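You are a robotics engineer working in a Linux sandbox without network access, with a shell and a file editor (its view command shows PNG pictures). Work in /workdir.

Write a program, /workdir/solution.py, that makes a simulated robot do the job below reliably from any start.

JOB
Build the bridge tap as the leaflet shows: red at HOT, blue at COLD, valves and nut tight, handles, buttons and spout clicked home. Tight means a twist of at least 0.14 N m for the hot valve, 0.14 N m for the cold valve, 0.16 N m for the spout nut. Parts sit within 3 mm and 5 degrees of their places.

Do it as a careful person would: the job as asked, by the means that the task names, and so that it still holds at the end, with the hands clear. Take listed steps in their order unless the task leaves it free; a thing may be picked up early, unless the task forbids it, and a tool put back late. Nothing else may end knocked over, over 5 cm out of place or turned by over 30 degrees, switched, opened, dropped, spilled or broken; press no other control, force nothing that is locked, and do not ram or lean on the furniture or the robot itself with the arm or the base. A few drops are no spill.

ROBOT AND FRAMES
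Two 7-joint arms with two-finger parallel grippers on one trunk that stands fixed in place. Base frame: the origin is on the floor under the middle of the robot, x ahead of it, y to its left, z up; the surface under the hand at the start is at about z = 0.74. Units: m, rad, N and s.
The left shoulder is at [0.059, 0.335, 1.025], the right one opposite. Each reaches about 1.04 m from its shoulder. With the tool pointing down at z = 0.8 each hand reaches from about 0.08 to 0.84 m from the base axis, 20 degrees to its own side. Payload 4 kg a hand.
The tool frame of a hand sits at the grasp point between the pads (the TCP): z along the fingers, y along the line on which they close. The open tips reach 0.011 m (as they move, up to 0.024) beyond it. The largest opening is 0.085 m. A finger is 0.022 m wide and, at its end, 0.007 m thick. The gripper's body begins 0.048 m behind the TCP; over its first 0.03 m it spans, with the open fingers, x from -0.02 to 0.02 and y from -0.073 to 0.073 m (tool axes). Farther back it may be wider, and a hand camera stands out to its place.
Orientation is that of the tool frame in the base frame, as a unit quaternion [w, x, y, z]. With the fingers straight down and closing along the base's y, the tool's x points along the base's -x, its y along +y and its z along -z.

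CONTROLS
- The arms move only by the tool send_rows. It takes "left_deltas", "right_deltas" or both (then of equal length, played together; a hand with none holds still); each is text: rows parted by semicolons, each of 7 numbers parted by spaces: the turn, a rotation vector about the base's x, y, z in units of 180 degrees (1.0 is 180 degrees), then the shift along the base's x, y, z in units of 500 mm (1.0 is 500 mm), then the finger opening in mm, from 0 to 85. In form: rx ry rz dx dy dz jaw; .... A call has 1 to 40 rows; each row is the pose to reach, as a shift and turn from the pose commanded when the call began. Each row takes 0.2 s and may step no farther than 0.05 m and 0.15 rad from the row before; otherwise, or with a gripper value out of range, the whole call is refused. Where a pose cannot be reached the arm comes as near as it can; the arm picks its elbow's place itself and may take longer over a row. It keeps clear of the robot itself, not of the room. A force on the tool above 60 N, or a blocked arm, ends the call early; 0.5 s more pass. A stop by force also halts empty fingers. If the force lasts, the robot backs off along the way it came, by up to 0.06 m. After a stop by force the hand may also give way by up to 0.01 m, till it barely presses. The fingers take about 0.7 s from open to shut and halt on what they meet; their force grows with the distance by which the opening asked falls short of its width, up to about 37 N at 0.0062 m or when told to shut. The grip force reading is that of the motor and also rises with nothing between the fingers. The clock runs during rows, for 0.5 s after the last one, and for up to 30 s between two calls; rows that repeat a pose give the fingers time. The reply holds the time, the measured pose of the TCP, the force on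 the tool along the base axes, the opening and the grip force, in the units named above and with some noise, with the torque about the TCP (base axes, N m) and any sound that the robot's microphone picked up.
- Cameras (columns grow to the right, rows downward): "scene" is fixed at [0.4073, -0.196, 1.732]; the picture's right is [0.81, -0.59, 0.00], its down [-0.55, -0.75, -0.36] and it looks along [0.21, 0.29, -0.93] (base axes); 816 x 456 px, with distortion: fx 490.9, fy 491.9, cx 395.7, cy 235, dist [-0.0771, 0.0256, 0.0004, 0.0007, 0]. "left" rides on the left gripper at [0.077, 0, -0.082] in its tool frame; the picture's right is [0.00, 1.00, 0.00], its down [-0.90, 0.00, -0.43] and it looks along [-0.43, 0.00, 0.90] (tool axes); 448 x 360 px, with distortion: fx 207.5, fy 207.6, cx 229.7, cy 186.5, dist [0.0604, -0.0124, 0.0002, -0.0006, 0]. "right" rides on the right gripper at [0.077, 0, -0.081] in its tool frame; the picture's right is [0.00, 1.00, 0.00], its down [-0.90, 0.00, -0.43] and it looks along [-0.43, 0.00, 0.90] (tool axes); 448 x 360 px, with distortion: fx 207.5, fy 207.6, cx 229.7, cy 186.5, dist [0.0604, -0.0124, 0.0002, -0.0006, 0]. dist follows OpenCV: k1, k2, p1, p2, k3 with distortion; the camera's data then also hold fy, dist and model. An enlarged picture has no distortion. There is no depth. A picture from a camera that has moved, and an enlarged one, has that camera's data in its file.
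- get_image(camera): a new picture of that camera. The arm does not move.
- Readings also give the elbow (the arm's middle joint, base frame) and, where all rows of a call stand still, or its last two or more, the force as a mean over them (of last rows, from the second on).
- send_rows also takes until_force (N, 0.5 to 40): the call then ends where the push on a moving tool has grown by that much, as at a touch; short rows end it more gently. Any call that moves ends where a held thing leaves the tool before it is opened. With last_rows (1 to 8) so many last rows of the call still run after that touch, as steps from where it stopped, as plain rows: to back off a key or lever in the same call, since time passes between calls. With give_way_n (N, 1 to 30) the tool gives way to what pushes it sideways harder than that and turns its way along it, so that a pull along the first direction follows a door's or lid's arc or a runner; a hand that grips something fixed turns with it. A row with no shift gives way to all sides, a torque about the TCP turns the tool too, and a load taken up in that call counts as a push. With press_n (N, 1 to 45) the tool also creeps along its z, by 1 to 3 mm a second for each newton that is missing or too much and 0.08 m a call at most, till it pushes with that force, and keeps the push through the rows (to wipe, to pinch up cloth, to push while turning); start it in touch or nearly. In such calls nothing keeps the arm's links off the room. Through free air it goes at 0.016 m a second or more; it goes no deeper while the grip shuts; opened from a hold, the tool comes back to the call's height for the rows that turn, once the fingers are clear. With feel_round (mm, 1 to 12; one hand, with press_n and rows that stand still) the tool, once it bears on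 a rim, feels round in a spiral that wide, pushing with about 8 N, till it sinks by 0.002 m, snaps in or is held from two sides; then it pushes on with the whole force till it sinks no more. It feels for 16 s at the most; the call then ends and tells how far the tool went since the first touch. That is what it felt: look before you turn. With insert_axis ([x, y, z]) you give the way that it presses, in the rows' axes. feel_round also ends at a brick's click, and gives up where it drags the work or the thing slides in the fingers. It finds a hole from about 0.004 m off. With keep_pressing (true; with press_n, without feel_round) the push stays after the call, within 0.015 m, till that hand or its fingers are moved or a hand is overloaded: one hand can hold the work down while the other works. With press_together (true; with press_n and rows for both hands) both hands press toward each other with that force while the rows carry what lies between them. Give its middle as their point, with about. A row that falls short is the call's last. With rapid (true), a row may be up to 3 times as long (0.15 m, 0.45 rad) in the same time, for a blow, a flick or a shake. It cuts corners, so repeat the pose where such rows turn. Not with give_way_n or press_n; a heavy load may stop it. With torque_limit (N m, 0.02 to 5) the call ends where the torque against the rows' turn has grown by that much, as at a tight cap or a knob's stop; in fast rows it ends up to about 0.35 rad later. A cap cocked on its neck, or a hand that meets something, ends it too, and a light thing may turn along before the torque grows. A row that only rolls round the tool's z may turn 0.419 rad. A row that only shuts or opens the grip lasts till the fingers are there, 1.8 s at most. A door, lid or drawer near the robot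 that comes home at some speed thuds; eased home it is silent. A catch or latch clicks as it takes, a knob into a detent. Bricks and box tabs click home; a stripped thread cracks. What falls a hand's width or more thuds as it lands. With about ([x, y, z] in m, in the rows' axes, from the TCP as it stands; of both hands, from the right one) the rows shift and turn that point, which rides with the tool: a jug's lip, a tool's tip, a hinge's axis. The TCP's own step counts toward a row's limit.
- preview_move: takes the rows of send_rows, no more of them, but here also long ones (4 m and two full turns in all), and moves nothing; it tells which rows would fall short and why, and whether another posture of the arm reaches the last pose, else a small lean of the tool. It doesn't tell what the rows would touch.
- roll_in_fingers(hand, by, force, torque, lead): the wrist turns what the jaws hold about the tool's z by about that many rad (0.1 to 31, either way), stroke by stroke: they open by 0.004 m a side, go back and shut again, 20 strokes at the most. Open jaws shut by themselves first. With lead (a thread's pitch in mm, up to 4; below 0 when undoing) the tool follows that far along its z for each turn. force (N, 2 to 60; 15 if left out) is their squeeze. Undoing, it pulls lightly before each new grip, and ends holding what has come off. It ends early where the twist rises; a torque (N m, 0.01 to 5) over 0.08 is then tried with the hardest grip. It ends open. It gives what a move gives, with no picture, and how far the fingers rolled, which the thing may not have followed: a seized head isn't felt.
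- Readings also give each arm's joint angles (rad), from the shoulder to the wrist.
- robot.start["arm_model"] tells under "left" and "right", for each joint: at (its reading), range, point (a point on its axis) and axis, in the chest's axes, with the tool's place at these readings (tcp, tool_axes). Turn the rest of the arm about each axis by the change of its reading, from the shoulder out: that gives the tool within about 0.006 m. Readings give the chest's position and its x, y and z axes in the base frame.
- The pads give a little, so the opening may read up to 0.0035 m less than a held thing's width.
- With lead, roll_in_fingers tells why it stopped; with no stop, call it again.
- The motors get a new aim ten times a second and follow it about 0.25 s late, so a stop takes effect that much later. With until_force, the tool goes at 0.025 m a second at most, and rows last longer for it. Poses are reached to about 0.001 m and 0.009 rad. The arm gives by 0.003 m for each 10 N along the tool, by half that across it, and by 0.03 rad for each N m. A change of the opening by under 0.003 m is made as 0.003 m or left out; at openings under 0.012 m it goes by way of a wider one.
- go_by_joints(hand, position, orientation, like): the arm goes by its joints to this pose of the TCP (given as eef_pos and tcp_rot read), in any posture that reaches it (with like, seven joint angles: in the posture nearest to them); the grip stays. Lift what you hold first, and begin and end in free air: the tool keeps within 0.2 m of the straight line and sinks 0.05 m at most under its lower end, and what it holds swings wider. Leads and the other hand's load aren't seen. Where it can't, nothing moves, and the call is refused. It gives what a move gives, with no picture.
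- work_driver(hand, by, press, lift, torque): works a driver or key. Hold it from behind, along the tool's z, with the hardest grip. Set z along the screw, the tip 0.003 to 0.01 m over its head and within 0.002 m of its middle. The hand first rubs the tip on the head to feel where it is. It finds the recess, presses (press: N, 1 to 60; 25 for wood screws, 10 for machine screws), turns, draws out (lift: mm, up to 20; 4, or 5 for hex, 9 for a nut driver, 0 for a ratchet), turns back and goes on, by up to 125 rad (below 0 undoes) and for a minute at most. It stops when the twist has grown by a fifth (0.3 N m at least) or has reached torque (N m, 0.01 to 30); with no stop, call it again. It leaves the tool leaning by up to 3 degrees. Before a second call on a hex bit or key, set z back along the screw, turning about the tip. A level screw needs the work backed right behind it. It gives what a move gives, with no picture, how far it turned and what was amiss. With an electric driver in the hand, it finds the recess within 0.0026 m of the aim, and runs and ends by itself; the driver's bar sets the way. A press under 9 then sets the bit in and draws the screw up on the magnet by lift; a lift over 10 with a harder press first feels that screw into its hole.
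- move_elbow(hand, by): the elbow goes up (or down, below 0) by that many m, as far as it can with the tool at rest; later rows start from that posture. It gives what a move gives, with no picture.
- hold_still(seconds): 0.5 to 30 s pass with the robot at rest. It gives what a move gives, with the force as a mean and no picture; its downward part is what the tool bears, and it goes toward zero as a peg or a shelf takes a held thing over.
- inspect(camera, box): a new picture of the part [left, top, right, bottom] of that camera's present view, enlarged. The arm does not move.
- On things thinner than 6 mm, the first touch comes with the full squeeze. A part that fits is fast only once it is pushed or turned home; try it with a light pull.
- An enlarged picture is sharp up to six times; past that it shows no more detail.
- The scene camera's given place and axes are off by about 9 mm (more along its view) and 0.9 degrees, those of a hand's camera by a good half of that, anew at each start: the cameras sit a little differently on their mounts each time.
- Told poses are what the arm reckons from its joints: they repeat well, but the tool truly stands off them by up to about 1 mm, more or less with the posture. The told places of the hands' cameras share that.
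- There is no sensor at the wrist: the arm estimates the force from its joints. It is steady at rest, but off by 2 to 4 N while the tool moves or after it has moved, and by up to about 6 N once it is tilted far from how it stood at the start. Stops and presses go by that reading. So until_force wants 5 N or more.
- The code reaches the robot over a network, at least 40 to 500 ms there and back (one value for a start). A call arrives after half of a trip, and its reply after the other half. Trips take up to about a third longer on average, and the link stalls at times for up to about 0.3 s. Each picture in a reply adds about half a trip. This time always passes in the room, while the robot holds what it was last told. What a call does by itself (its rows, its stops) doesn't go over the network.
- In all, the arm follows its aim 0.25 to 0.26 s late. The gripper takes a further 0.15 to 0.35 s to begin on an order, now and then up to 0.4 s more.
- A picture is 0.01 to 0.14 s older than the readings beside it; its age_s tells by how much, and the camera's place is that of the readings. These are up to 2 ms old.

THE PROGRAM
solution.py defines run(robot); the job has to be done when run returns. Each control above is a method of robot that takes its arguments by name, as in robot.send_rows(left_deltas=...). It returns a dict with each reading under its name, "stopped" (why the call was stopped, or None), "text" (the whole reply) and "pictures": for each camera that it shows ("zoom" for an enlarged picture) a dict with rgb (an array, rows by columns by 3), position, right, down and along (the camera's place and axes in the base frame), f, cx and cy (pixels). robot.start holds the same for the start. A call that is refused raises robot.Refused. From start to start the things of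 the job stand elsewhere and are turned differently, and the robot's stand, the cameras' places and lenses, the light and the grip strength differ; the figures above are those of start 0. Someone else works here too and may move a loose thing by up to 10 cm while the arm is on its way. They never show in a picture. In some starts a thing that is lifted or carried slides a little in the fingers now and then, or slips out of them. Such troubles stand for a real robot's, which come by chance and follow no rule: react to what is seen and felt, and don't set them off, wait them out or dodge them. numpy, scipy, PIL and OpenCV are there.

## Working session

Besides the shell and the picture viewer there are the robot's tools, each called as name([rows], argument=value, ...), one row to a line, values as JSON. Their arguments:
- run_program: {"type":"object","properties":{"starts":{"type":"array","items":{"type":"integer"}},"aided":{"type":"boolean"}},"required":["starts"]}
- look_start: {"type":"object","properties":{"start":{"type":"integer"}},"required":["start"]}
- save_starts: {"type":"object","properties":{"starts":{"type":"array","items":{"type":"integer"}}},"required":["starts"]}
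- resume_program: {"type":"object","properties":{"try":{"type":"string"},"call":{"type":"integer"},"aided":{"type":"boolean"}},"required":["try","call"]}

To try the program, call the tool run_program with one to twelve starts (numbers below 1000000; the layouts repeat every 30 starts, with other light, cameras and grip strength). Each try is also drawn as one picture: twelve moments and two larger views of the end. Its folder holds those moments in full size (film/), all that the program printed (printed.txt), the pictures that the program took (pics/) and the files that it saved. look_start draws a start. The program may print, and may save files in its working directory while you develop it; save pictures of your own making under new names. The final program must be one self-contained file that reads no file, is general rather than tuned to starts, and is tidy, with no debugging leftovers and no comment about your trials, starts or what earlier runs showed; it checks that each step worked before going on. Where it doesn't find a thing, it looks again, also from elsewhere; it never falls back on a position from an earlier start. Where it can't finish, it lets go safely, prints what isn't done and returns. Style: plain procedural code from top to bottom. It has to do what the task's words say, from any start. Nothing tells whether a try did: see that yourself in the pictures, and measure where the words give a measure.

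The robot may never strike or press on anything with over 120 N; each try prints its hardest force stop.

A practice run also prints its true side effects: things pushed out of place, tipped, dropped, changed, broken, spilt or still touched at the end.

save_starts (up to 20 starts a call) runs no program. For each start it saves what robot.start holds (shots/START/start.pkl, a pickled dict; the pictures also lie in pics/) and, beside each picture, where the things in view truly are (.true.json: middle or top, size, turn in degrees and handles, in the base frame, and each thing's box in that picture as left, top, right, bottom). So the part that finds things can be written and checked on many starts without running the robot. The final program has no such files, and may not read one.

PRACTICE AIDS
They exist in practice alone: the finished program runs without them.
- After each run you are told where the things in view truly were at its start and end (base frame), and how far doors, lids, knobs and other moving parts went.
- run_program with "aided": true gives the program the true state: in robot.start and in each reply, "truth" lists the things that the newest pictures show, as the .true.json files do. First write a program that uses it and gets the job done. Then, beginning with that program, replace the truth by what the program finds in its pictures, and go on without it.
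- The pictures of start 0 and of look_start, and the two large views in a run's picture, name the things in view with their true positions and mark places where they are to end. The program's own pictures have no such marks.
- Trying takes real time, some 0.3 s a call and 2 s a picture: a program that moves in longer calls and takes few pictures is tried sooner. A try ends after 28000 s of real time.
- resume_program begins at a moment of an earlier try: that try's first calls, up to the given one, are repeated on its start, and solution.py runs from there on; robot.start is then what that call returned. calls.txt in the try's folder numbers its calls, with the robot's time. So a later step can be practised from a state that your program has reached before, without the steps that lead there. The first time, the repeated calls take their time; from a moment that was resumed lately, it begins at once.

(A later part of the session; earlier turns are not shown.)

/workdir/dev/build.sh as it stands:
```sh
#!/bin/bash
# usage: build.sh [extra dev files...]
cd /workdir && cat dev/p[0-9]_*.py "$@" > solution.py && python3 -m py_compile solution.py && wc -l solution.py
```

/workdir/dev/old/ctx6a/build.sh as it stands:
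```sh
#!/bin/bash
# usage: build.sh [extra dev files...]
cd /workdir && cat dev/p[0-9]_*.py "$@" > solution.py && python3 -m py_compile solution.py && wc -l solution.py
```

```bash
cd /workdir; cat dev/hooks.py dev/drops.py dev/t20.py dev/tr.py dev/resume.py
```

```text
# ================================================================ DEV ONLY
import pickle, sys, time, traceback
np.set_printoptions(suppress=True, linewidth=200, precision=4)
LOG = []
TRACE = open("trace.txt", "w")
def log(*a): print(*a, file=TRACE, flush=True)
TRUTH = {}
_act, _look, _fit, _measure, _identify, _press, _fit_part, _run, _locate, _changes, _plan, _lose, _screw = act, look, fit, measure, identify, press, fit_part, run, locate, changes, plan_grasp, lose, screw_home
def callers(skip=2):
    return [f.name for f in traceback.extract_stack()[:-skip] if f.filename == __file__ or "solution" in f.filename]
def now():
    return "#%d %.0fs" % (STATE.get("calls", 0), STATE["readings"].get("clock", 0))
def act(control, **arguments):
    reply = _act(control, **arguments)
    STATE["calls"] = STATE.get("calls", 0) + 1
    seen = {}
    truth = reply.get("truth", None) if control == "inspect" else None
    for t in truth or []:
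        seen.setdefault(t["name"], []).append(t)
    TRUTH.update(seen)
    extra = {k: v for k, v in reply.items() if k in ("stopped", "heard", "fingers rolled") and v is not None}
    if extra and control not in ("inspect", "get_image"):
        log("   !", now(), [c for c in callers() if c not in ("send", "nudge", "go")][-2:], str(extra).replace("; the commanded pose is now the measured one", "")[:170])
    LOG.append(dict(n=STATE["calls"], control=control, arguments=arguments, truth=truth, tag=callers(),
                    reply={k: v for k, v in reply.items() if k not in ("pictures", "truth", "text")},
                    aims={h: STATE[h]["aim"].copy() for h in HANDS}))
    return reply
def look(hand, point, radius):
    view = _look(hand, point, radius)
    LOG[-1].update(hand=hand, point=np.array(point), mount=np.array(STATE[hand]["mount"]), screens=view["screens"], told=view["told"],
                   tap=STATE["tap"].copy(), fits=[], parts=[dict(p) for p in STATE["parts"]])
    view["n"], view["entry"] = STATE["calls"], LOG[-1]
    return view
def kind_of(shape):
    return next((k for k, s in SHAPES.items() if s[0] is shape[0]), "site")
def say(pose):
    return "%s tilt %.0f>%.0f yaw %.1f" % ((pose[:3, 3] * 1e3).round(1), np.degrees(np.arccos(np.clip(pose[2, 2], -1, 1))), np.degrees(bearing(pose[:3, 2])) * (abs(pose[2, 2]) < 0.9998), np.degrees(bearing(pose[:3, 0])))
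def note(tag, view, kind, quality, pose):
    view["entry"]["fits"].append((tag, kind, quality, pose))
    log("  %-12s %s %-6s q %.2f" % (tag, now(), kind, quality), say(pose), nearest_true(kind, pose))
NAMES = {"shroud": "valve shroud", "ring": "bearing ring", "nut": "spout nut", "spout": "swivel spout", "site": "tap body", "boss": "tap body"}
def nearest_true(kind, pose):
    ts = [t for n, l in TRUTH.items() for t in l if n == NAMES.get(kind) or (kind not in NAMES and n.endswith(kind))]
    if not ts: return ""
    t = min(ts, key=lambda t: np.linalg.norm(np.array(t["centre"][:2]) - pose[:2, 3]))
    return "| %s %s y%s t%s" % (t["centre"], t["foot_top_z"][0], t["yaw"], t["tilt"])
def fit(views, shape, pose, spread, others=(), prior=None):
    r = _fit(views, shape, pose, spread, others, prior)
    if sys._getframe(1).f_code.co_name == "sight_site": note("sight_site", views[0], kind_of(shape), r[0], r[1])
    return r
_fit_hard, _best_pose, _sight_held, _release = fit_hard, best_pose, sight_held, plan_release
def sight_held(hand, part, views):
    global fit_hard
    tries, before = [], part["held"].copy()
    def spy(views, *a, **k):
        tries.append((*_fit_hard(views, *a, **k), views[0])); return tries[-1][:2]
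    fit_hard = spy
    try: r = _sight_held(hand, part, views)
    finally: fit_hard = _fit_hard
    if tries:
        q, pose, view = max(tries, key=first); note("sight_held%d" % len(tries), view, part["kind"], q, pose)
        for v in views[1:]: v["entry"]["fits"].append(("sight_held", part["kind"], q, pose))
        d = place(part["held"], middle_seen(part["kind"])) - place(before, middle_seen(part["kind"])); a = rotation_vector(part["held"][:3, :3] @ before[:3, :3].T)
        if np.abs(d).max() > 0.0015 or np.abs(a[:2]).max() > 0.035: log("   SLID", (d * 1e3).round(1), np.degrees(a).round(1))
    return r
def measure(views, shape, poses, reach, others=(), effort=_fit_hard):
    r = _measure(views, shape, poses, reach, others, effort)
    c = callers()[-1]
    if c != "identify":
        note(c, views[-1], kind_of(shape), *r)
    return r
def best_pose(views, part, poses):
    r = _best_pose(views, part, poses)
    if r[1] is not None:
        views[0]["entry"]["fits"].append(("best_pose", part["kind"], *r)); note("best_pose", views[1], part["kind"], *r)
    return r
def plan_release(hand, part):
    t = time.process_time(); r = _release(hand, part)
    log("  release", r is not None and (say(r @ part["held"]), "tool tilt %.2f" % np.arccos(-r[2, 2])), "cpu %.1f" % (time.process_time() - t))
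    return r
def identify(view, point):
    r = _identify(view, point)
    note("identify", view, r[1], r[0], r[2])
    return r
def locate(part, point):
    t = time.process_time()
    r = _locate(part, point)
    log("  LOCATE", now(), part["kind"], point.round(3), "found" if r[0] > 0.5 else "none", "cpu %.0f" % (time.process_time() - t))
    return r
def changes(before, view, size):
    r = _changes(before, view, size); log("  CHANGES", now(), [[*p[:2].round(3).tolist(), round(float(s), 1)] for s, p in sorted(r, key=first, reverse=True)[:8]]); return r
def plan_grasp(part, grips, onward=None):
    t = time.process_time(); r = _plan(part, grips, onward)
    log("  plan", grips.__name__, onward and onward.__name__, r and np.round(r[2], 3), r and (r[0], "lean %.2f cam %.2f tilt %.2f twist %.2f" % (np.arccos(np.clip(-r[1][2, 2], -1, 1)), r[1][2, 0], np.arccos(np.clip(-(part["pose"] @ r[1])[2, 2], -1, 1)), twist(r[0], part["pose"] @ r[1]))), "cpu %.1f" % (time.process_time() - t))
    return r
def lose(part, pose):
    log("  LOST", now(), part["kind"], centre_of(part["kind"], pose).round(3), callers()[-1:], [float(reading(h, "grip_width")) for h in HANDS]); _lose(part, pose)
def screw_home(part):
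    t = STATE["readings"]["clock"]; n = len(LOG); r = _screw(part)
    log("  screwed", r, now(), "took %.0f" % (STATE["readings"]["clock"] - t), "strokes", sum("torque_limit" in e["arguments"] for e in LOG[n:])); return r
def brief(hand, tag=""):
    r = STATE["readings"]
    log(tag, now(), hand, r[hand + "_eef_pos"], "F", r[hand + "_force"], "w", r[hand + "_grip_width"])
def true(*names):
    log("      truth", [(t["name"], t["centre"], t["foot_top_z"], t["yaw"], t["tilt"]) for n in names for t in TRUTH.get(n, [])])
def press(hand, force, rows=5):
    _press(hand, force, rows)
    held = [p for p in STATE["parts"] if "held" in p and not p["fitted"]]
    brief(hand, "  press %d foot %s" % (force, ["%.1f" % (foot_height(hand, p) / MM) for p in held[-1:] if STATE[hand]["opening"] == 0 and holding(hand, p)]))
def dump():
    pickle.dump(dict(log=LOG, state={k: v for k, v in STATE.items() if k not in ("robot", "readings", "scenes")}), open("log.pkl", "wb"))
def checkpoint(name):
    pickle.dump({k: v[:1] if k == "scenes" else v for k, v in STATE.items() if k != "robot"}, open("state_%s.pkl" % name, "wb"))
def restore(robot, path):
    STATE.clear(); STATE.update(pickle.load(open(path, "rb"))); STATE["robot"] = robot; STATE["readings"].update(robot.start); [p.setdefault("origin", None) for p in STATE["parts"]]
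def fit_part(part):
    k = [p is part for p in STATE["parts"]].index(True)
    log("PART", k, part["kind"], part["side"], now()); checkpoint(k)
    return _fit_part(part)
def run(robot):
    try:
        _run(robot)
    finally:
        dump()
        print("END", now(), "".join("+" if p["fitted"] else "-" for p in STATE["parts"]))


# ================================================================ DEV ONLY: forced drops
_go = go
RNG = np.random.default_rng()
def go(hand, *waypoints, opening=None, step=0.04):
    c = callers()[-2:]
    part = STATE["parts"][STATE["current"]] if "current" in STATE else next((p for p in STATE["parts"] if not p["fitted"]), None)
    if c == ["line_up", "travel"] and not part.get("dropped"):
        part["dropped"] = True
        arm = STATE[hand]
        poses = route(hand, arm["aim"], waypoints, step)[:40]
        k = int(RNG.integers(min(3, len(poses) - 1), len(poses) + 1))
        aim = arm["aim"]
        rows = [(rotation_vector(p[:3, :3] @ aim[:3, :3].T), p[:3, 3] - aim[:3, 3], 0 if i < k - 3 else part["jaws"][2]) for i, p in enumerate(poses[:k])]
        send(hand, rows)
        nudge(hand, rows=2)
        log("  DROP", now(), part["kind"], "row", k, "of", len(poses), "foot", (tool_pose(hand) @ part["held"])[:3, 3].round(3))
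        _go(hand, shifted(arm["aim"], 0.03 * UP))
        nudge(hand, opening=0)
        return False
    return _go(hand, *waypoints, opening=opening, step=step)
_fit_part2, BLOCKED = fit_part, set()
def fit_part(part):
    if part["side"] in BLOCKED: return False
    ok = _fit_part2(part)
    if not ok: BLOCKED.add(part["side"]); log("FAILED", part["kind"], now()); print("FAILED", part["kind"], now())
    return ok
def build():
    for hand in HANDS:
        unwind(hand)
    STATE["scenes"].append(scene_view())
    if not any(find_tap(TABLE + 0.01, np.arange(-0.02, 0.021, 0.01)) and calibrate() for _ in range(3)):
        return
    find_parts()
    calibrate_scene()
    for part in STATE["parts"]:
        STATE["current"] = [p is part for p in STATE["parts"]].index(True)
        part["fitted"] = fit_part(part)
def report(): pass
"""watching_ways + refit of held sightings: run:call (sight_held call)"""
exec(open('/workdir/dev/dv.py').read())
for a in sys.argv[1:]:
    run,ns=a.split(':'); d=loadrun(run)
    for n in map(int,ns.split(',')):
        es=[x for x in d['looks'] if x['n']<=n and 'fits' in x][-2:]; e=es[0]
        STATE.clear(); STATE.update(d['state']); STATE['parts']=e['parts']; STATE['tap']=e['tap']; R={}
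        for x in d['log']:
            if x['n']<=e['n']: R.update(x['reply'])
        STATE['readings']=R; w=e['hand']; hand=other_hand(w); part=[p for p in e['parts'] if 'held' in p and not p['fitted']][-1]
        tool=tool_pose(hand); kind=part['kind']; shape,site=built_at(part['side'])
        points = np.vstack([place(tool @ part["held"], SKINS[kind]), place(site, middle_of(shape) + circle(0.02, -0.02, 8))])
        middle = (points.min(0) + points.max(0)) / 2; radius = np.linalg.norm(points - middle, axis=1).max() + 0.01
        t=time.time(); ways=watching_ways(w,points,middle,0.19+radius/2)
        c,spin=best_delivery(hand,part,np.linalg.inv(part['held']),obstacles(part))
        print(run,n,kind,hand,ways,'%.1fs'%(time.time()-t),'delivery %.2f %.0f'%(c,np.degrees(spin)),'wrist',place(hover_pose(part,spin,0.05),[0,0,-WRIST]).round(2),end=' ')
        views=[viewof(x) for x in es]; views=[dict(v,screens=[(tool, hand_boxes(reading(hand, "grip_width")))]+v['screens']) for v in views]
        Q=[]; _fh=fit_hard
        def fit_hard(*a,**k): r=_fh(*a,**k); Q.append(r[0]); return r
        t=time.time(); ok=sight_held(hand,part,views); p=tool@part['held']; fit_hard=_fh
        print(ok,'q %.2f'%max(Q),(p[:3,3]*1e3).round(1),'tilt %.0f yaw %.1f'%(np.degrees(np.arccos(min(p[2,2],1))),np.degrees(bearing(p[:3,0]))),'%.0fs'%(time.time()-t))
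"""compact trace: tr.py run_start part[,part] [max]"""
import sys,re
def short(l):
    l=l.strip(); n=re.search(r'#(\d+)',l); n=n.group(1) if n else ''
    q=re.search(r' q (\d\.\d\d)',l); q=q.group(1)[1:] if q else ''
    w=l.split()[0]
    tru=re.search(r'\| \[(.*?)\] \S+ y\S+ t(\d+)',l); tru='T[%s t%s]'%(tru.group(1).replace('0.','.').replace(', ',' '),tru.group(2)) if tru else ''
    if w=='DROP': return 'DROP'
    if w=='CHANGES': return None
    if w=='best_pose': return 'b'+q
    if w=='LOCATE': return ('FOUND#'+n if 'found' in l else 'no')
    if w=='plan':
        m=re.search(r"\('(\w+)', 'lean (\S+) cam (\S+) tilt (\S+) twist (\S+)'",l)
        return ('P' if 'proper' in l else 'PINCH')+('sq' if 'squaring' in l else '')+('(%s l%s c%s t%s w%s)'%(m.group(1)[0],*m.groups()[1:]) if m else '-')
    if w=='close_look': return 'look#%s%s%s'%(n,q,tru)
    if w=='release': return 'rel'+(re.search(r'tilt (\d+)',l).group(1) if 'tilt' in l else '-')
    if w=='LOST': return 'LOST#%s:%s'%(n,re.search(r"\['(\w+)'\]",l).group(1))
    if w=='!': return '!#%s %s'%(n,re.sub(r"[{}'\[\]]",'',l[l.index('['):])[:70]) if 'thud' not in l and 'twist' not in l and 'torque' not in l else None
    if w.startswith('sight_'): return w[6:].rstrip('0123456789')+q
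    if w=='press': return 'p%s%s'%(l.split()[1],re.search(r'foot \[(.*?)\]',l).group(1).replace("'",'').join('()'))
    if w=='identify': return None
    if w=='SLID': return re.sub(r'\s+',' ',l)
    return w+q
def parts(run):
    out={}; k=None
    for l in open('/workdir/runs/%s/trace.txt'%run):
        if l.startswith('PART'): k=int(l.split()[1]); out[k]=[' '.join(l.split()[1:4])+':']
        elif k is not None and l.strip():
            s=short(l)
            if s: out[k].append(s)
    return out
if __name__=='__main__':
    mx=int(sys.argv[3]) if len(sys.argv)>3 else 1500
    for run in sys.argv[1].split(','):
        P=parts(run)
        for k in (P if sys.argv[2]=='all' else map(int,sys.argv[2].split(','))):
            if k in P: print(run[-3:],' '.join(P[k])[:mx])


def run(robot):
    restore(robot, RESUME)
    for key, value in RESUME_DEFAULTS.items(): STATE.setdefault(key, value)
    try:
        for part in STATE["parts"]:
            if not part["fitted"]:
                part["fitted"] = fit_part(part)
                if not part["fitted"]: break
        for hand in HANDS: park(hand)
    finally:
        dump(); print("END", now(), "".join("+" if p["fitted"] else "-" for p in STATE["parts"]))
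RESUME_DEFAULTS = {"scene size": (816, 456)}
```

```bash
cd /workdir; grep -n "#44[0-9]\|#45[0-9]" runs/024_start114/trace.txt | cut -c1-200; python3 dev/t20.py 024_start114:447; cat dev/dv.py
```

```text
144:  press 8 foot ['111.5'] #440 1048s right [0.6511, -0.083, 0.8868] F [1.2, -1.5, 8.5] w 0.0216
145:  sight_placed #447 1061s button q 0.93 [665.2 -75.2 860.5] tilt 0>0 yaw 0.0 | [0.665, -0.075, 0.868] 0.86 y-92.0 t0
146:  press 15 foot [] #450 1067s right [0.6661, -0.0747, 0.8993] F [-4.5, -2.1, 14.9] w 0.0
147:   ! #451 1069s ['press', 'press'] {'heard': 'snap'}
148:  press 25 foot [] #451 1069s right [0.6657, -0.0751, 0.8982] F [-6.3, -3.1, 23.9] w 0.0
149:  sight_placed #455 1074s button q 0.96 [665.4 -76.3 859. ] tilt 0>-0 yaw 0.0 | [0.665, -0.075, 0.867] 0.859 y-92.0 t0
150:PART 9 button red #455 1074s
024_start114 447 button right ((1.2, 1.25), (0.7, 0.3)) 0.0s delivery 0.02 30 wrist [ 0.41 -0.22  1.08] True q 0.53 [665.  -77.2 880.2] tilt 1 yaw 30.0 3s
"""offline helpers"""
import json,pickle,sys,glob,time
from PIL import Image
for _f in sorted(glob.glob('/workdir/dev/p[0-9]_*.py')): exec(open(_f).read())
np.set_printoptions(suppress=True,linewidth=190,precision=4)
def loadpic(path):
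    d=json.load(open(path+'.json')); d['rgb']=np.array(Image.open(path+'.png').convert('RGB')); return d
def loadrun(name):
    d=pickle.load(open(f'/workdir/runs/{name}/log.pkl','rb'))
    pics=sorted(glob.glob(f'/workdir/runs/{name}/pics/*_zoom.json'),key=lambda p:int(p.split('/')[-1].split('_')[0]))
    ins=[e for e in d['log'] if e['control']=='inspect']
    pics=pics[len(pics)-len(ins):]
    for e,p in zip(ins,pics): e['path']=p[:-5]
    d['by']={e['n']:e for e in d['log']}; d['looks']=ins
    return d
def viewof(e,mount=None):
    v=make_view(loadpic(e['path']),e['told'],e['mount'] if mount is None else mount,e['screens'] if 'screens' in e else [(e['fingers'][0],finger_boxes(e['fingers'][1]))]+STATE.get('wood',[])); v['n']=e['n']; return v
def draw(view,items,scale=2,others=(),text=None):
    im=cv2.resize(np.clip(view['rgb'],0,255).astype(np.uint8),None,fx=scale,fy=scale,interpolation=cv2.INTER_CUBIC)
    for shape,pose in items:
        p,t=outline(view,shape,pose,others,pixels=5)
        for u,v in project(view,place(pose,p)):
            if abs(u)<5000 and abs(v)<5000: cv2.circle(im,(int(round((u+.5)*scale-.5)),int(round((v+.5)*scale-.5))),1 if scale>1 else 0,(0,255,0),-1)
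    if text is not None: cv2.putText(im,str(text),(3,14),0,0.5,(255,255,0),1)
    return im
def sheet(ims,cols,path='/workdir/pics/a.png'):
    h=max(i.shape[0] for i in ims); w=max(i.shape[1] for i in ims); rows=(len(ims)+cols-1)//cols
    m=np.zeros((rows*h,cols*w,3),np.uint8)
    for k,i in enumerate(ims): m[(k//cols)*h:(k//cols)*h+i.shape[0],(k%cols)*w:(k%cols)*w+i.shape[1]]=i
    Image.fromarray(m).save(path)
```

```bash
cd /workdir; mkdir -p dev/old/ctx10a; cp dev/p[0-9]_*.py dev/old/ctx10a/; dev/build.sh dev/hooks.py
```

```text
1921 solution.py
```

run_program(starts=[126,127,128,129,130,131,132,133,134,135,136,137])

```text
start 126: the program ran to its end; ended at 813 s after 413 calls; force stops 0; side effects: none; picture: runs/028_start126/film.png
truly, at the start (base frame, m): valve shroud middle [0.595, 0.27, 0.763], turned -90.0 degrees; valve shroud middle [0.675, 0.27, 0.763], turned -90.0 degrees; bearing ring middle [0.755, 0.27, 0.755], turned -90.0 degrees; hot valve middle [0.66, 0.18, 0.783], turned -90.0 degrees; hot handle middle [0.595, -0.28, 0.764], turned -90.0 degrees; hot button middle [0.765, 0.18, 0.775], turned -90.0 degrees; cold valve middle [0.595, 0.18, 0.783], turned -90.0 degrees; cold handle middle [0.695, -0.28, 0.764], turned -70.0 degrees; cold button middle [0.715, 0.18, 0.775], turned -90.0 degrees; spout nut middle [0.57, -0.185, 0.759], turned -90.0 degrees; swivel spout middle [0.82, -0.073, 0.828], turned 180.0 degrees; tap body middle [0.665, 0.0, 0.792], turned -90.0 degrees; tap board middle [0.685, 0.0, 0.761], turned -90.0 degrees
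truly, at the end (base frame, m): valve shroud middle [0.666, -0.075, 0.825], turned -120.0 degrees; valve shroud middle [0.666, 0.075, 0.825], turned -120.0 degrees; bearing ring middle [0.665, 0.0, 0.821], turned -120.0 degrees; hot valve middle [0.666, 0.075, 0.823], turned -102.0 degrees; hot handle middle [0.666, 0.075, 0.852], turned -89.0 degrees; hot button middle [0.666, 0.075, 0.867], turned -105.0 degrees; cold valve middle [0.666, -0.075, 0.823], turned -104.0 degrees; cold handle middle [0.666, -0.075, 0.852], turned -91.0 degrees; cold button middle [0.666, -0.075, 0.867], turned -135.0 degrees; spout nut middle [0.666, 0.0, 0.833], turned -74.0 degrees; swivel spout middle [0.612, 0.0, 0.889], turned -90.0 degrees
END #413 813s +++++++++++

start 127: the program ran to its end; ended at 837 s after 410 calls; force stops 0; side effects: none; picture: runs/028_start127/film.png
truly, at the start (base frame, m): valve shroud middle [0.595, 0.27, 0.763], turned -90.0 degrees; valve shroud middle [0.675, 0.27, 0.763], turned -90.0 degrees; bearing ring middle [0.755, 0.27, 0.755], turned -90.0 degrees; hot valve middle [0.66, 0.18, 0.783], turned -90.0 degrees; hot handle middle [0.595, -0.28, 0.764], turned -90.0 degrees; hot button middle [0.765, 0.18, 0.775], turned -90.0 degrees; cold valve middle [0.595, 0.18, 0.783], turned -90.0 degrees; cold handle middle [0.695, -0.28, 0.764], turned -70.0 degrees; cold button middle [0.715, 0.18, 0.775], turned -90.0 degrees; spout nut middle [0.57, -0.185, 0.759], turned -90.0 degrees; swivel spout middle [0.82, -0.074, 0.828], turned 180.0 degrees; tap body middle [0.665, 0.0, 0.792], turned -90.0 degrees; tap board middle [0.685, 0.0, 0.761], turned -90.0 degrees
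truly, at the end (base frame, m): valve shroud middle [0.666, 0.075, 0.825], turned -120.0 degrees; valve shroud middle [0.666, -0.076, 0.825], turned -120.0 degrees; bearing ring middle [0.666, 0.0, 0.821], turned -120.0 degrees; hot valve middle [0.666, 0.075, 0.823], turned -103.0 degrees; hot handle middle [0.666, 0.075, 0.852], turned -90.0 degrees; hot button middle [0.666, 0.075, 0.867], turned -105.0 degrees; cold valve middle [0.666, -0.075, 0.823], turned -104.0 degrees; cold handle middle [0.666, -0.075, 0.852], turned -91.0 degrees; cold button middle [0.666, -0.075, 0.867], turned -135.0 degrees; spout nut middle [0.666, 0.0, 0.833], turned -75.0 degrees; swivel spout middle [0.612, 0.0, 0.889], turned -90.0 degrees
END #410 837s +++++++++++

start 128: the program ran to its end; ended at 808 s after 402 calls; force stops 0; side effects: none; picture: runs/028_start128/film.png
truly, at the start (base frame, m): valve shroud middle [0.595, 0.27, 0.763], turned -90.0 degrees; valve shroud middle [0.675, 0.27, 0.763], turned -90.0 degrees; bearing ring middle [0.755, 0.27, 0.755], turned -90.0 degrees; hot valve middle [0.66, 0.18, 0.783], turned -90.0 degrees; hot handle middle [0.595, -0.28, 0.764], turned -90.0 degrees; hot button middle [0.765, 0.18, 0.775], turned -90.0 degrees; cold valve middle [0.595, 0.18, 0.783], turned -90.0 degrees; cold handle middle [0.695, -0.28, 0.764], turned -70.0 degrees; cold button middle [0.715, 0.18, 0.775], turned -90.0 degrees; spout nut middle [0.57, -0.185, 0.759], turned -90.0 degrees; swivel spout middle [0.82, -0.074, 0.828], turned 180.0 degrees; tap body middle [0.665, 0.0, 0.792], turned -90.0 degrees; tap board middle [0.685, 0.0, 0.761], turned -90.0 degrees
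truly, at the end (base frame, m): valve shroud middle [0.665, 0.075, 0.825], turned -120.0 degrees; valve shroud middle [0.665, -0.075, 0.825], turned -120.0 degrees; bearing ring middle [0.665, 0.0, 0.821], turned -120.0 degrees; hot valve middle [0.665, 0.075, 0.823], turned -87.0 degrees; hot handle middle [0.665, 0.075, 0.852], turned -91.0 degrees; hot button middle [0.665, 0.075, 0.867], turned -105.0 degrees; cold valve middle [0.665, -0.075, 0.823], turned -104.0 degrees; cold handle middle [0.665, -0.075, 0.852], turned -90.0 degrees; cold button middle [0.665, -0.075, 0.867], turned -135.0 degrees; spout nut middle [0.665, 0.0, 0.833], turned -73.0 degrees; swivel spout middle [0.611, 0.0, 0.889], turned -90.0 degrees
END #402 808s +++++++++++

start 129: the program ran to its end; ended at 900 s after 409 calls; force stops 0; side effects: none; picture: runs/028_start129/film.png
truly, at the start (base frame, m): valve shroud middle [0.595, 0.27, 0.763], turned -90.0 degrees; valve shroud middle [0.675, 0.27, 0.763], turned -90.0 degrees; bearing ring middle [0.755, 0.27, 0.755], turned -90.0 degrees; hot valve middle [0.66, 0.18, 0.783], turned -90.0 degrees; hot handle middle [0.595, -0.28, 0.764], turned -90.0 degrees; hot button middle [0.765, 0.18, 0.775], turned -90.0 degrees; cold valve middle [0.595, 0.18, 0.783], turned -90.0 degrees; cold handle middle [0.695, -0.28, 0.764], turned -70.0 degrees; cold button middle [0.715, 0.18, 0.775], turned -90.0 degrees; spout nut middle [0.57, -0.185, 0.759], turned -90.0 degrees; swivel spout middle [0.82, -0.074, 0.828], turned 180.0 degrees; tap body middle [0.665, 0.0, 0.792], turned -90.0 degrees; tap board middle [0.685, 0.0, 0.761], turned -90.0 degrees
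truly, at the end (base frame, m): valve shroud middle [0.666, 0.075, 0.825], turned -121.0 degrees; valve shroud middle [0.666, -0.075, 0.825], turned -121.0 degrees; bearing ring middle [0.666, 0.0, 0.821], turned -120.0 degrees; hot valve middle [0.666, 0.075, 0.823], turned -104.0 degrees; hot handle middle [0.666, 0.075, 0.852], turned -89.0 degrees; hot button middle [0.666, 0.075, 0.867], turned -106.0 degrees; cold valve middle [0.666, -0.075, 0.823], turned -104.0 degrees; cold handle middle [0.666, -0.075, 0.852], turned -90.0 degrees; cold button middle [0.666, -0.075, 0.867], turned -136.0 degrees; spout nut middle [0.666, 0.0, 0.833], turned -91.0 degrees; swivel spout middle [0.612, 0.0, 0.889], turned -90.0 degrees
END #409 900s +++++++++++

start 130: the program ran to its end; ended at 829 s after 427 calls; force stops 0; side effects: none; picture: runs/028_start130/film.png
truly, at the start (base frame, m): valve shroud middle [0.595, 0.27, 0.763], turned -90.0 degrees; valve shroud middle [0.675, 0.27, 0.763], turned -90.0 degrees; bearing ring middle [0.755, 0.27, 0.755], turned -90.0 degrees; hot valve middle [0.66, 0.18, 0.783], turned -90.0 degrees; hot handle middle [0.595, -0.28, 0.764], turned -90.0 degrees; hot button middle [0.765, 0.18, 0.775], turned -90.0 degrees; cold valve middle [0.595, 0.18, 0.783], turned -90.0 degrees; cold handle middle [0.695, -0.28, 0.764], turned -70.0 degrees; cold button middle [0.715, 0.18, 0.775], turned -90.0 degrees; spout nut middle [0.57, -0.185, 0.759], turned -90.0 degrees; swivel spout middle [0.82, -0.074, 0.828], turned 180.0 degrees; tap body middle [0.665, 0.0, 0.792], turned -90.0 degrees
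truly, at the end (base frame, m): valve shroud middle [0.666, -0.076, 0.825], turned -120.0 degrees; valve shroud middle [0.666, 0.074, 0.825], turned -120.0 degrees; bearing ring middle [0.665, 0.0, 0.821], turned -120.0 degrees; hot valve middle [0.666, 0.075, 0.823], turned -91.0 degrees; hot handle middle [0.666, 0.075, 0.852], turned -89.0 degrees; hot button middle [0.666, 0.075, 0.867], turned -106.0 degrees; cold valve middle [0.666, -0.075, 0.823], turned -105.0 degrees; cold handle middle [0.666, -0.075, 0.852], turned -90.0 degrees; cold button middle [0.666, -0.075, 0.867], turned -121.0 degrees; spout nut middle [0.666, 0.0, 0.833], turned -83.0 degrees; swivel spout middle [0.611, 0.0, 0.889], turned -90.0 degrees
END #427 829s +++++++++++

start 131: the program ran to its end; ended at 860 s after 441 calls; force stops 0; side effects: none; picture: runs/028_start131/film.png
truly, at the start (base frame, m): valve shroud middle [0.595, 0.27, 0.763], turned -90.0 degrees; valve shroud middle [0.675, 0.27, 0.763], turned -90.0 degrees; bearing ring middle [0.755, 0.27, 0.755], turned -90.0 degrees; hot valve middle [0.66, 0.18, 0.783], turned -90.0 degrees; hot handle middle [0.595, -0.28, 0.764], turned -90.0 degrees; hot button middle [0.765, 0.18, 0.775], turned -90.0 degrees; cold valve middle [0.595, 0.18, 0.783], turned -90.0 degrees; cold handle middle [0.695, -0.28, 0.764], turned -70.0 degrees; cold button middle [0.715, 0.18, 0.775], turned -90.0 degrees; spout nut middle [0.57, -0.185, 0.759], turned -90.0 degrees; swivel spout middle [0.82, -0.073, 0.828], turned 180.0 degrees; tap body middle [0.665, 0.0, 0.792], turned -90.0 degrees
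truly, at the end (base frame, m): valve shroud middle [0.665, -0.075, 0.825], turned -121.0 degrees; valve shroud middle [0.665, 0.076, 0.825], turned -121.0 degrees; bearing ring middle [0.666, 0.0, 0.821], turned -120.0 degrees; hot valve middle [0.665, 0.075, 0.823], turned -91.0 degrees; hot handle middle [0.665, 0.075, 0.852], turned -90.0 degrees; hot button middle [0.665, 0.075, 0.867], turned -105.0 degrees; cold valve middle [0.666, -0.075, 0.823], turned -104.0 degrees; cold handle middle [0.666, -0.075, 0.852], turned -90.0 degrees; cold button middle [0.666, -0.075, 0.867], turned -135.0 degrees; spout nut middle [0.666, 0.0, 0.833], turned -75.0 degrees; swivel spout middle [0.611, 0.0, 0.889], turned -90.0 degrees
END #441 860s +++++++++++

start 132: the program ran to its end; ended at 750 s after 415 calls; force stops 0; side effects: none; picture: runs/028_start132/film.png
truly, at the start (base frame, m): valve shroud middle [0.595, 0.27, 0.763], turned -90.0 degrees; valve shroud middle [0.675, 0.27, 0.763], turned -90.0 degrees; bearing ring middle [0.755, 0.27, 0.755], turned -90.0 degrees; hot valve middle [0.66, 0.18, 0.783], turned -90.0 degrees; hot handle middle [0.595, -0.28, 0.764], turned -90.0 degrees; hot button middle [0.765, 0.18, 0.775], turned -90.0 degrees; cold valve middle [0.595, 0.18, 0.783], turned -90.0 degrees; cold handle middle [0.695, -0.28, 0.764], turned -70.0 degrees; cold button middle [0.715, 0.18, 0.775], turned -90.0 degrees; spout nut middle [0.57, -0.185, 0.759], turned -90.0 degrees; swivel spout middle [0.82, -0.074, 0.828], turned 180.0 degrees; tap body middle [0.665, 0.0, 0.792], turned -90.0 degrees; tap board middle [0.685, 0.0, 0.761], turned -90.0 degrees
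truly, at the end (base frame, m): valve shroud middle [0.665, -0.075, 0.825], turned -120.0 degrees; valve shroud middle [0.666, 0.074, 0.825], turned -120.0 degrees; bearing ring middle [0.665, 0.0, 0.821], turned -120.0 degrees; hot valve middle [0.666, 0.075, 0.823], turned -104.0 degrees; hot handle middle [0.666, 0.075, 0.852], turned -90.0 degrees; hot button middle [0.666, 0.075, 0.867], turned -105.0 degrees; cold valve middle [0.665, -0.075, 0.823], turned -105.0 degrees; cold handle middle [0.665, -0.075, 0.852], turned -90.0 degrees; cold button middle [0.665, -0.075, 0.867], turned -135.0 degrees; spout nut middle [0.665, 0.0, 0.833], turned -73.0 degrees; swivel spout middle [0.611, 0.0, 0.889], turned -90.0 degrees
END #415 750s +++++++++++

start 133: the program ran to its end; ended at 735 s after 410 calls; force stops 0; side effects: none; picture: runs/028_start133/film.png
truly, at the start (base frame, m): valve shroud middle [0.595, 0.27, 0.763], turned -90.0 degrees; valve shroud middle [0.675, 0.27, 0.763], turned -90.0 degrees; bearing ring middle [0.755, 0.27, 0.755], turned -90.0 degrees; hot valve middle [0.66, 0.18, 0.783], turned -90.0 degrees; hot handle middle [0.595, -0.28, 0.764], turned -90.0 degrees; hot button middle [0.765, 0.18, 0.775], turned -90.0 degrees; cold valve middle [0.595, 0.18, 0.783], turned -90.0 degrees; cold handle middle [0.695, -0.28, 0.764], turned -70.0 degrees; cold button middle [0.715, 0.18, 0.775], turned -90.0 degrees; spout nut middle [0.57, -0.185, 0.759], turned -90.0 degrees; swivel spout middle [0.82, -0.074, 0.828], turned 180.0 degrees; tap body middle [0.665, 0.0, 0.792], turned -90.0 degrees; tap board middle [0.685, 0.0, 0.761], turned -90.0 degrees
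truly, at the end (base frame, m): valve shroud middle [0.665, 0.075, 0.825], turned -121.0 degrees; valve shroud middle [0.665, -0.076, 0.825], turned -121.0 degrees; bearing ring middle [0.664, 0.0, 0.821], turned -120.0 degrees; hot valve middle [0.665, 0.075, 0.823], turned -89.0 degrees; hot handle middle [0.665, 0.075, 0.852], turned -90.0 degrees; hot button middle [0.665, 0.075, 0.867], turned -105.0 degrees; cold valve middle [0.665, -0.075, 0.823], turned -105.0 degrees; cold handle middle [0.665, -0.075, 0.852], turned -90.0 degrees; cold button middle [0.665, -0.075, 0.867], turned -135.0 degrees; spout nut middle [0.665, 0.0, 0.833], turned -75.0 degrees; swivel spout middle [0.611, 0.0, 0.889], turned -91.0 degrees
END #410 734s +++++++++++

start 134: the program ran to its end; ended at 772 s after 417 calls; force stops 0; side effects: none; picture: runs/028_start134/film.png
truly, at the start (base frame, m): valve shroud middle [0.595, 0.27, 0.763], turned -90.0 degrees; valve shroud middle [0.675, 0.27, 0.763], turned -90.0 degrees; bearing ring middle [0.755, 0.27, 0.755], turned -90.0 degrees; hot valve middle [0.66, 0.18, 0.783], turned -90.0 degrees; hot handle middle [0.595, -0.28, 0.764], turned -90.0 degrees; hot button middle [0.765, 0.18, 0.775], turned -90.0 degrees; cold valve middle [0.595, 0.18, 0.783], turned -90.0 degrees; cold handle middle [0.695, -0.28, 0.764], turned -70.0 degrees; cold button middle [0.715, 0.18, 0.775], turned -90.0 degrees; spout nut middle [0.57, -0.185, 0.759], turned -90.0 degrees; swivel spout middle [0.82, -0.074, 0.828], turned 180.0 degrees; tap body middle [0.665, 0.0, 0.792], turned -90.0 degrees; tap board middle [0.685, 0.0, 0.761], turned -90.0 degrees
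truly, at the end (base frame, m): valve shroud middle [0.665, -0.076, 0.825], turned -120.0 degrees; valve shroud middle [0.665, 0.074, 0.825], turned -120.0 degrees; bearing ring middle [0.666, -0.001, 0.821], turned -120.0 degrees; hot valve middle [0.665, 0.075, 0.823], turned -104.0 degrees; hot handle middle [0.665, 0.075, 0.852], turned -90.0 degrees; hot button middle [0.665, 0.075, 0.867], turned -105.0 degrees; cold valve middle [0.665, -0.075, 0.823], turned -105.0 degrees; cold handle middle [0.665, -0.075, 0.852], turned -89.0 degrees; cold button middle [0.665, -0.075, 0.867], turned -135.0 degrees; spout nut middle [0.665, 0.0, 0.833], turned -74.0 degrees; swivel spout middle [0.611, 0.0, 0.889], turned -90.0 degrees
END #417 772s +++++++++++

start 135: the program ran to its end; ended at 749 s after 427 calls; force stops 0; side effects: none; picture: runs/028_start135/film.png
truly, at the start (base frame, m): valve shroud middle [0.595, 0.27, 0.763], turned -90.0 degrees; valve shroud middle [0.675, 0.27, 0.763], turned -90.0 degrees; bearing ring middle [0.755, 0.27, 0.755], turned -90.0 degrees; hot valve middle [0.66, 0.18, 0.783], turned -90.0 degrees; hot handle middle [0.595, -0.28, 0.764], turned -90.0 degrees; hot button middle [0.765, 0.18, 0.775], turned -90.0 degrees; cold valve middle [0.595, 0.18, 0.783], turned -90.0 degrees; cold handle middle [0.695, -0.28, 0.764], turned -70.0 degrees; cold button middle [0.715, 0.18, 0.775], turned -90.0 degrees; spout nut middle [0.57, -0.185, 0.759], turned -90.0 degrees; swivel spout middle [0.82, -0.074, 0.828], turned 180.0 degrees; tap body middle [0.665, 0.0, 0.792], turned -90.0 degrees
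truly, at the end (base frame, m): valve shroud middle [0.665, -0.076, 0.825], turned -120.0 degrees; valve shroud middle [0.665, 0.074, 0.825], turned -120.0 degrees; bearing ring middle [0.664, 0.0, 0.821], turned -120.0 degrees; hot valve middle [0.665, 0.075, 0.823], turned -104.0 degrees; hot handle middle [0.665, 0.075, 0.852], turned -90.0 degrees; hot button middle [0.665, 0.075, 0.867], turned -105.0 degrees; cold valve middle [0.665, -0.075, 0.823], turned -105.0 degrees; cold handle middle [0.665, -0.075, 0.852], turned -91.0 degrees; cold button middle [0.665, -0.075, 0.867], turned -135.0 degrees; spout nut middle [0.665, 0.0, 0.833], turned -74.0 degrees; swivel spout middle [0.611, 0.0, 0.889], turned -90.0 degrees
END #427 749s +++++++++++

start 136: the program ran to its end; ended at 842 s after 454 calls; force stops 0; side effects: none; picture: runs/028_start136/film.png
truly, at the start (base frame, m): valve shroud middle [0.595, 0.27, 0.763], turned -90.0 degrees; valve shroud middle [0.675, 0.27, 0.763], turned -90.0 degrees; bearing ring middle [0.755, 0.27, 0.755], turned -90.0 degrees; hot valve middle [0.66, 0.18, 0.783], turned -90.0 degrees; hot handle middle [0.595, -0.28, 0.764], turned -90.0 degrees; hot button middle [0.765, 0.18, 0.775], turned -90.0 degrees; cold valve middle [0.595, 0.18, 0.783], turned -90.0 degrees; cold handle middle [0.695, -0.28, 0.764], turned -70.0 degrees; cold button middle [0.715, 0.18, 0.775], turned -90.0 degrees; spout nut middle [0.57, -0.185, 0.759], turned -90.0 degrees; swivel spout middle [0.82, -0.074, 0.828], turned 180.0 degrees; tap body middle [0.665, 0.0, 0.792], turned -90.0 degrees; tap board middle [0.685, 0.0, 0.761], turned -90.0 degrees
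truly, at the end (base frame, m): valve shroud middle [0.667, -0.075, 0.825], turned -119.0 degrees; valve shroud middle [0.667, 0.075, 0.825], turned -117.0 degrees; bearing ring middle [0.666, 0.0, 0.821], turned -120.0 degrees; hot valve middle [0.666, 0.075, 0.823], turned -92.0 degrees; hot handle middle [0.666, 0.075, 0.852], turned -90.0 degrees; hot button middle [0.666, 0.075, 0.867], turned -105.0 degrees; cold valve middle [0.666, -0.075, 0.823], turned -88.0 degrees; cold handle middle [0.666, -0.075, 0.852], turned -89.0 degrees; cold button middle [0.666, -0.075, 0.867], turned -139.0 degrees; spout nut middle [0.666, 0.0, 0.833], turned -87.0 degrees; swivel spout middle [0.612, 0.0, 0.889], turned -91.0 degrees
END #454 842s +++++++++++

start 137: the program ran to its end; ended at 757 s after 435 calls; force stops 0; side effects: none; picture: runs/028_start137/film.png
truly, at the start (base frame, m): valve shroud middle [0.595, 0.27, 0.763], turned -90.0 degrees; valve shroud middle [0.675, 0.27, 0.763], turned -90.0 degrees; bearing ring middle [0.755, 0.27, 0.755], turned -90.0 degrees; hot valve middle [0.66, 0.18, 0.783], turned -90.0 degrees; hot handle middle [0.595, -0.28, 0.764], turned -90.0 degrees; hot button middle [0.765, 0.18, 0.775], turned -90.0 degrees; cold valve middle [0.595, 0.18, 0.783], turned -90.0 degrees; cold handle middle [0.695, -0.28, 0.764], turned -70.0 degrees; cold button middle [0.715, 0.18, 0.775], turned -90.0 degrees; spout nut middle [0.57, -0.185, 0.759], turned -90.0 degrees; swivel spout middle [0.82, -0.073, 0.828], turned 180.0 degrees; tap body middle [0.665, 0.0, 0.792], turned -90.0 degrees
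truly, at the end (base frame, m): valve shroud middle [0.665, 0.074, 0.825], turned -120.0 degrees; valve shroud middle [0.665, -0.076, 0.825], turned -120.0 degrees; bearing ring middle [0.665, 0.0, 0.821], turned -120.0 degrees; hot valve middle [0.666, 0.075, 0.823], turned -104.0 degrees; hot handle middle [0.666, 0.075, 0.852], turned -92.0 degrees; hot button middle [0.666, 0.075, 0.867], turned -106.0 degrees; cold valve middle [0.665, -0.075, 0.823], turned -105.0 degrees; cold handle middle [0.665, -0.075, 0.852], turned -90.0 degrees; cold button middle [0.665, -0.075, 0.867], turned -135.0 degrees; spout nut middle [0.666, 0.0, 0.833], turned -75.0 degrees; swivel spout middle [0.611, 0.0, 0.889], turned -90.0 degrees
END #435 756s +++++++++++
```

```bash
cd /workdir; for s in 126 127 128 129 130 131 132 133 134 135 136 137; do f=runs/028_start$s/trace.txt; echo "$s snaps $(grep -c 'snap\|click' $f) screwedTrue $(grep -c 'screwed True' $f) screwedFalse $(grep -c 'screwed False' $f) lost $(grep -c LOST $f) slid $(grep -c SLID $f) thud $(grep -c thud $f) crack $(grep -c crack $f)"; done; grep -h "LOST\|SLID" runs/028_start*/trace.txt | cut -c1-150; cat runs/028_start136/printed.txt
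```

```text
126 snaps 5 screwedTrue 3 screwedFalse 0 lost 0 slid 0 thud 0 crack 0
127 snaps 5 screwedTrue 3 screwedFalse 0 lost 0 slid 0 thud 0 crack 0
128 snaps 5 screwedTrue 3 screwedFalse 0 lost 0 slid 0 thud 0 crack 0
129 snaps 5 screwedTrue 3 screwedFalse 0 lost 0 slid 1 thud 0 crack 0
130 snaps 5 screwedTrue 3 screwedFalse 0 lost 1 slid 1 thud 0 crack 0
131 snaps 5 screwedTrue 3 screwedFalse 0 lost 0 slid 2 thud 0 crack 0
132 snaps 5 screwedTrue 3 screwedFalse 0 lost 0 slid 1 thud 0 crack 0
133 snaps 5 screwedTrue 3 screwedFalse 0 lost 0 slid 2 thud 0 crack 0
134 snaps 5 screwedTrue 3 screwedFalse 0 lost 0 slid 2 thud 0 crack 0
135 snaps 5 screwedTrue 3 screwedFalse 0 lost 0 slid 0 thud 0 crack 0
136 snaps 5 screwedTrue 3 screwedFalse 0 lost 1 slid 7 thud 0 crack 0
137 snaps 5 screwedTrue 3 screwedFalse 0 lost 0 slid 2 thud 0 crack 0
   SLID [-1.7 -0.7  0.4] [-0.4  0.3 -0. ]
   SLID [-1.1  0.3  1.6] [ 0.2  1.6 -0. ]
  LOST #227 460s nut [ 0.57  -0.185  0.759] ['take'] [0.0851, 0.0552]
   SLID [-0.3 -0.8 -0.4] [-2.1 -0.1 -1.9]
   SLID [-1.3 -1.7  1.6] [-0.2  0.   0.1]
   SLID [ 0.6  0.4 -1.8] [ 0.1 -0.7 -0.3]
   SLID [ 1.8 -0.2 -0.6] [ 0.2  0.4 -0. ]
   SLID [ 2.   0.4 -3. ] [ 1.4  1.5 -1.2]
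   SLID [0.4 0.  2.6] [ 0.2  1.5 -0.6]
   SLID [ 0.2 -0.4 -2.6] [ 3.8 -1.  -3.3]
   SLID [-0.1  1.7  0.5] [ 0.5 -0.3 -0. ]
  LOST #124 226s valve [0.598 0.178 0.804] ['put_down'] [0.008, 0.0851]
   SLID [ 0.   1.7 -0.1] [-0.1 -0.  -0. ]
   SLID [-0.5  1.7  0.3] [ 0.2 -0.1  0. ]
   SLID [-0.1  1.7 -0.6] [ 0.7  0.7 -0. ]
   SLID [-0.8  1.7  0.5] [ 1.1 -0.4  0.1]
   SLID [-0.2  1.6  0.2] [0.8 0.3 0.1]
   SLID [ 1.9  2.7 -0.1] [ 6.  -2.2 -5.6]
   SLID [-0.2 -0.2  1.5] [0.1 0.1 0. ]
   SLID [ 0.6 -0.5 -0.5] [ 3.3 -1.9 -3.3]
END #454 842s +++++++++++
```

View /workdir/runs/028_start136/film.png

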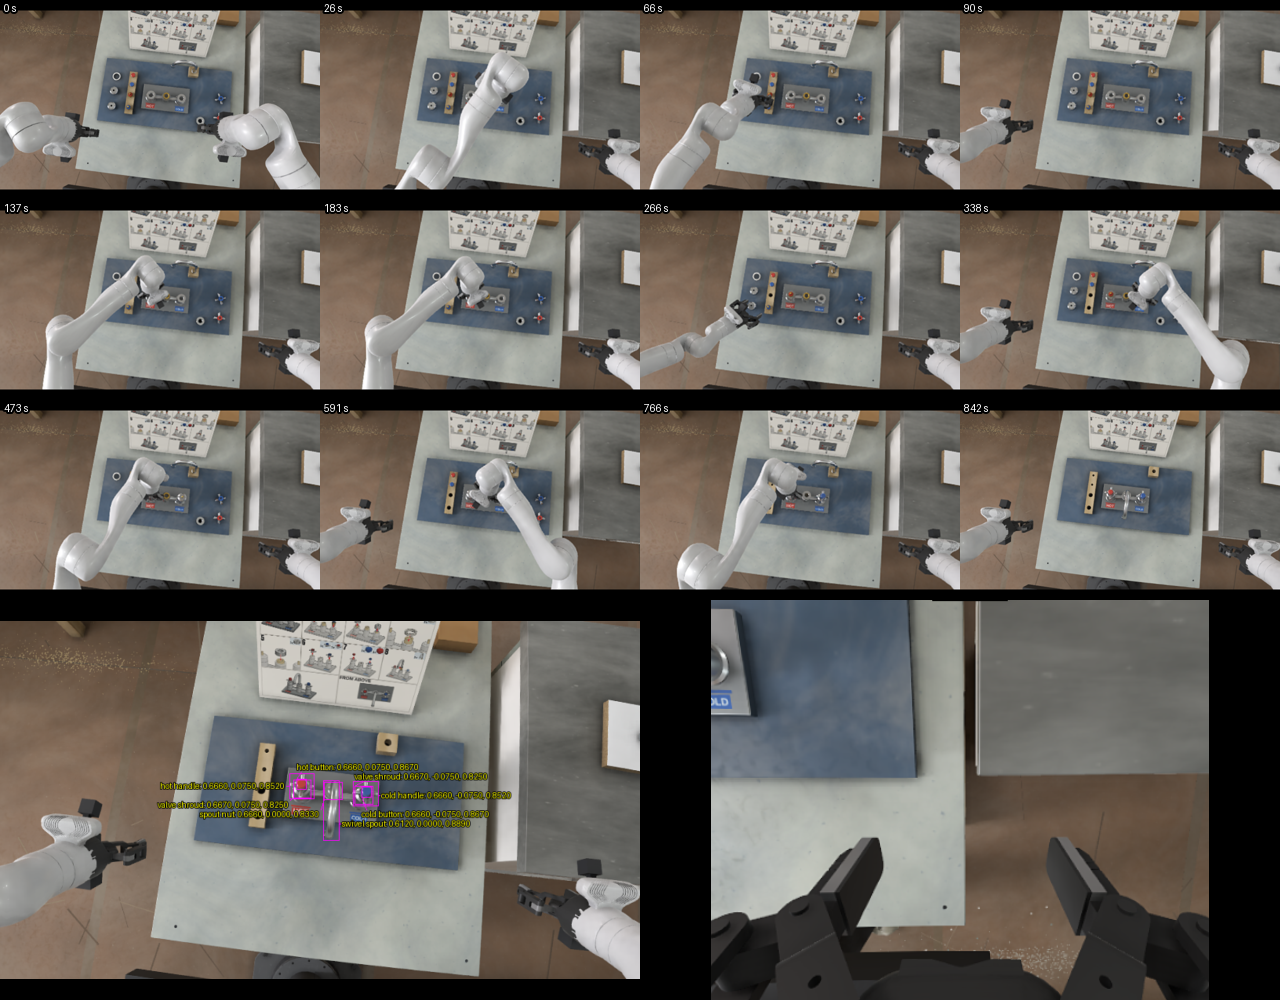

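```bash
cd /workdir; python3 dev/tr.py 028_start136 0,1 2500; python3 dev/tr.py 028_start130 5; awk '/^PART 1 /,/^PART 2 /' runs/028_start136/trace.txt | cut -c1-190 | head -50
```

```text
136 0 valve red: P(l l0.00 c0.00 t0.01 w-0.02) look#70.75 held.73 SLID [-0.1 1.7 0.5] [ 0.5 -0.3 -0. ] site.59 held.76 p8(50.0) placed.88 screwed placed.73
136 1 valve blue: P(l l0.12 c0.12 t0.12 w0.01) look#117.73 !#120 bring, lift stopped: stopped in row 3 (left hand): the held thing left !#124 bring, put_down stopped: "stopped in row 3 (left hand): the force on t LOST#124:put_down find_tap.73 b.57 b.43 FOUND#144 b.41 b.35 no b.23 no P(r l0.12 c0.12 t0.13 w0.02) look#159.84 held.82 site.67 held.81 p8(49.5) placed.88 screwed placed.88
130 5 nut None: P(r l0.00 c0.00 t0.00 w-0.03) look#227.05 LOST#227:take b.84 FOUND#235 P(r l0.00 c0.00 t0.01 w0.10) look#237.80 held.88 site.65 held.89 p8(79.3) placed.78 screwed placed.68
PART 1 valve blue #111 207s
  plan proper_grips delivery_cost [0.02  0.029 0.041] ('left', 'lean 0.12 cam 0.12 tilt 0.12 twist 0.01') cpu 0.3
  close_look   #117 216s valve  q 0.73 [598.2 178.1 755.2] tilt 1>-0 yaw 0.0 
   ! #120 221s ['bring', 'lift'] {'stopped': 'stopped in row 3 (left hand): the held thing left the tool'}
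   ! #124 226s ['bring', 'put_down'] {'stopped': "stopped in row 3 (left hand): the force on the tool changed by as much as was asked; the commanded pose now lies on the row's line, as far a
  LOST #124 226s valve [0.598 0.178 0.804] ['put_down'] [0.008, 0.0851]
  find_tap     #132 230s site   q 0.73 [667.9  -1.4 752.2] tilt 0>0 yaw 0.5 
  CHANGES #136 237s [[0.595, 0.19, 0.1]]
  CHANGES #136 237s [[0.664, 0.18, 1.8], [0.68, 0.076, 1.5]]
  best_pose    #140 242s valve  q 0.57 [597.7 178.4 752.8] tilt 1>0 yaw 0.0 
  best_pose    #144 256s valve  q 0.43 [586.9 178.5 748.4] tilt 15>1 yaw 0.0 
  LOCATE #144 256s valve [0.598 0.178 0.804] found cpu 15
  best_pose    #148 268s valve  q 0.41 [666.2 176.7 781.1] tilt 135>155 yaw -28.4 
  best_pose    #152 280s valve  q 0.35 [659.8 171.9 738.4] tilt 13>78 yaw 102.8 
  LOCATE #152 280s valve [0.664 0.18  0.764] none cpu 11
  best_pose    #156 290s valve  q 0.23 [666.7  71.1 846.6] tilt 152>128 yaw -51.4 
  LOCATE #156 290s valve [0.68  0.076 0.764] none cpu 7
  plan proper_grips delivery_cost [0.02  0.029 0.041] ('right', 'lean 0.12 cam 0.12 tilt 0.13 twist 0.02') cpu 0.3
  close_look   #159 304s valve  q 0.84 [595.3 179.9 754.9] tilt 0>-0 yaw 0.0 
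  sight_held1  #164 311s valve  q 0.82 [629.5 -99.4 838.8] tilt 0>0 yaw -14.4 
  sight_site   #165 311s column q 0.67 [665.2 -75.9 752.2] tilt 0>-0 yaw 0.5 
  sight_held1  #167 313s valve  q 0.81 [665.5 -75.6 821.7] tilt 0>-0 yaw -14.4 
  press 8 foot ['49.5'] #169 317s right [0.6645, -0.076, 0.8513] F [-0.6, -0.5, 7.3] w 0.0237
  sight_placed #174 322s valve  q 0.88 [665.2 -75.8 801.2] tilt 0>-0 yaw 0.5 
   ! #192 391s ['screw_home', 'screw_home'] {'stopped': 'stopped in row 12 (right hand): the torque grew by the amount asked'}
   ! #193 402s ['screw_home', 'screw_home'] {'stopped': 'the twist at the wrist rose to the torque asked for', 'fingers rolled': 0.035}
  screwed True #194 404s took 81 strokes 6
  sight_placed #196 408s valve  q 0.88 [665.2 -75.4 794.2] tilt 0>-0 yaw 0.5 
PART 2 shroud blue #196 408s
```

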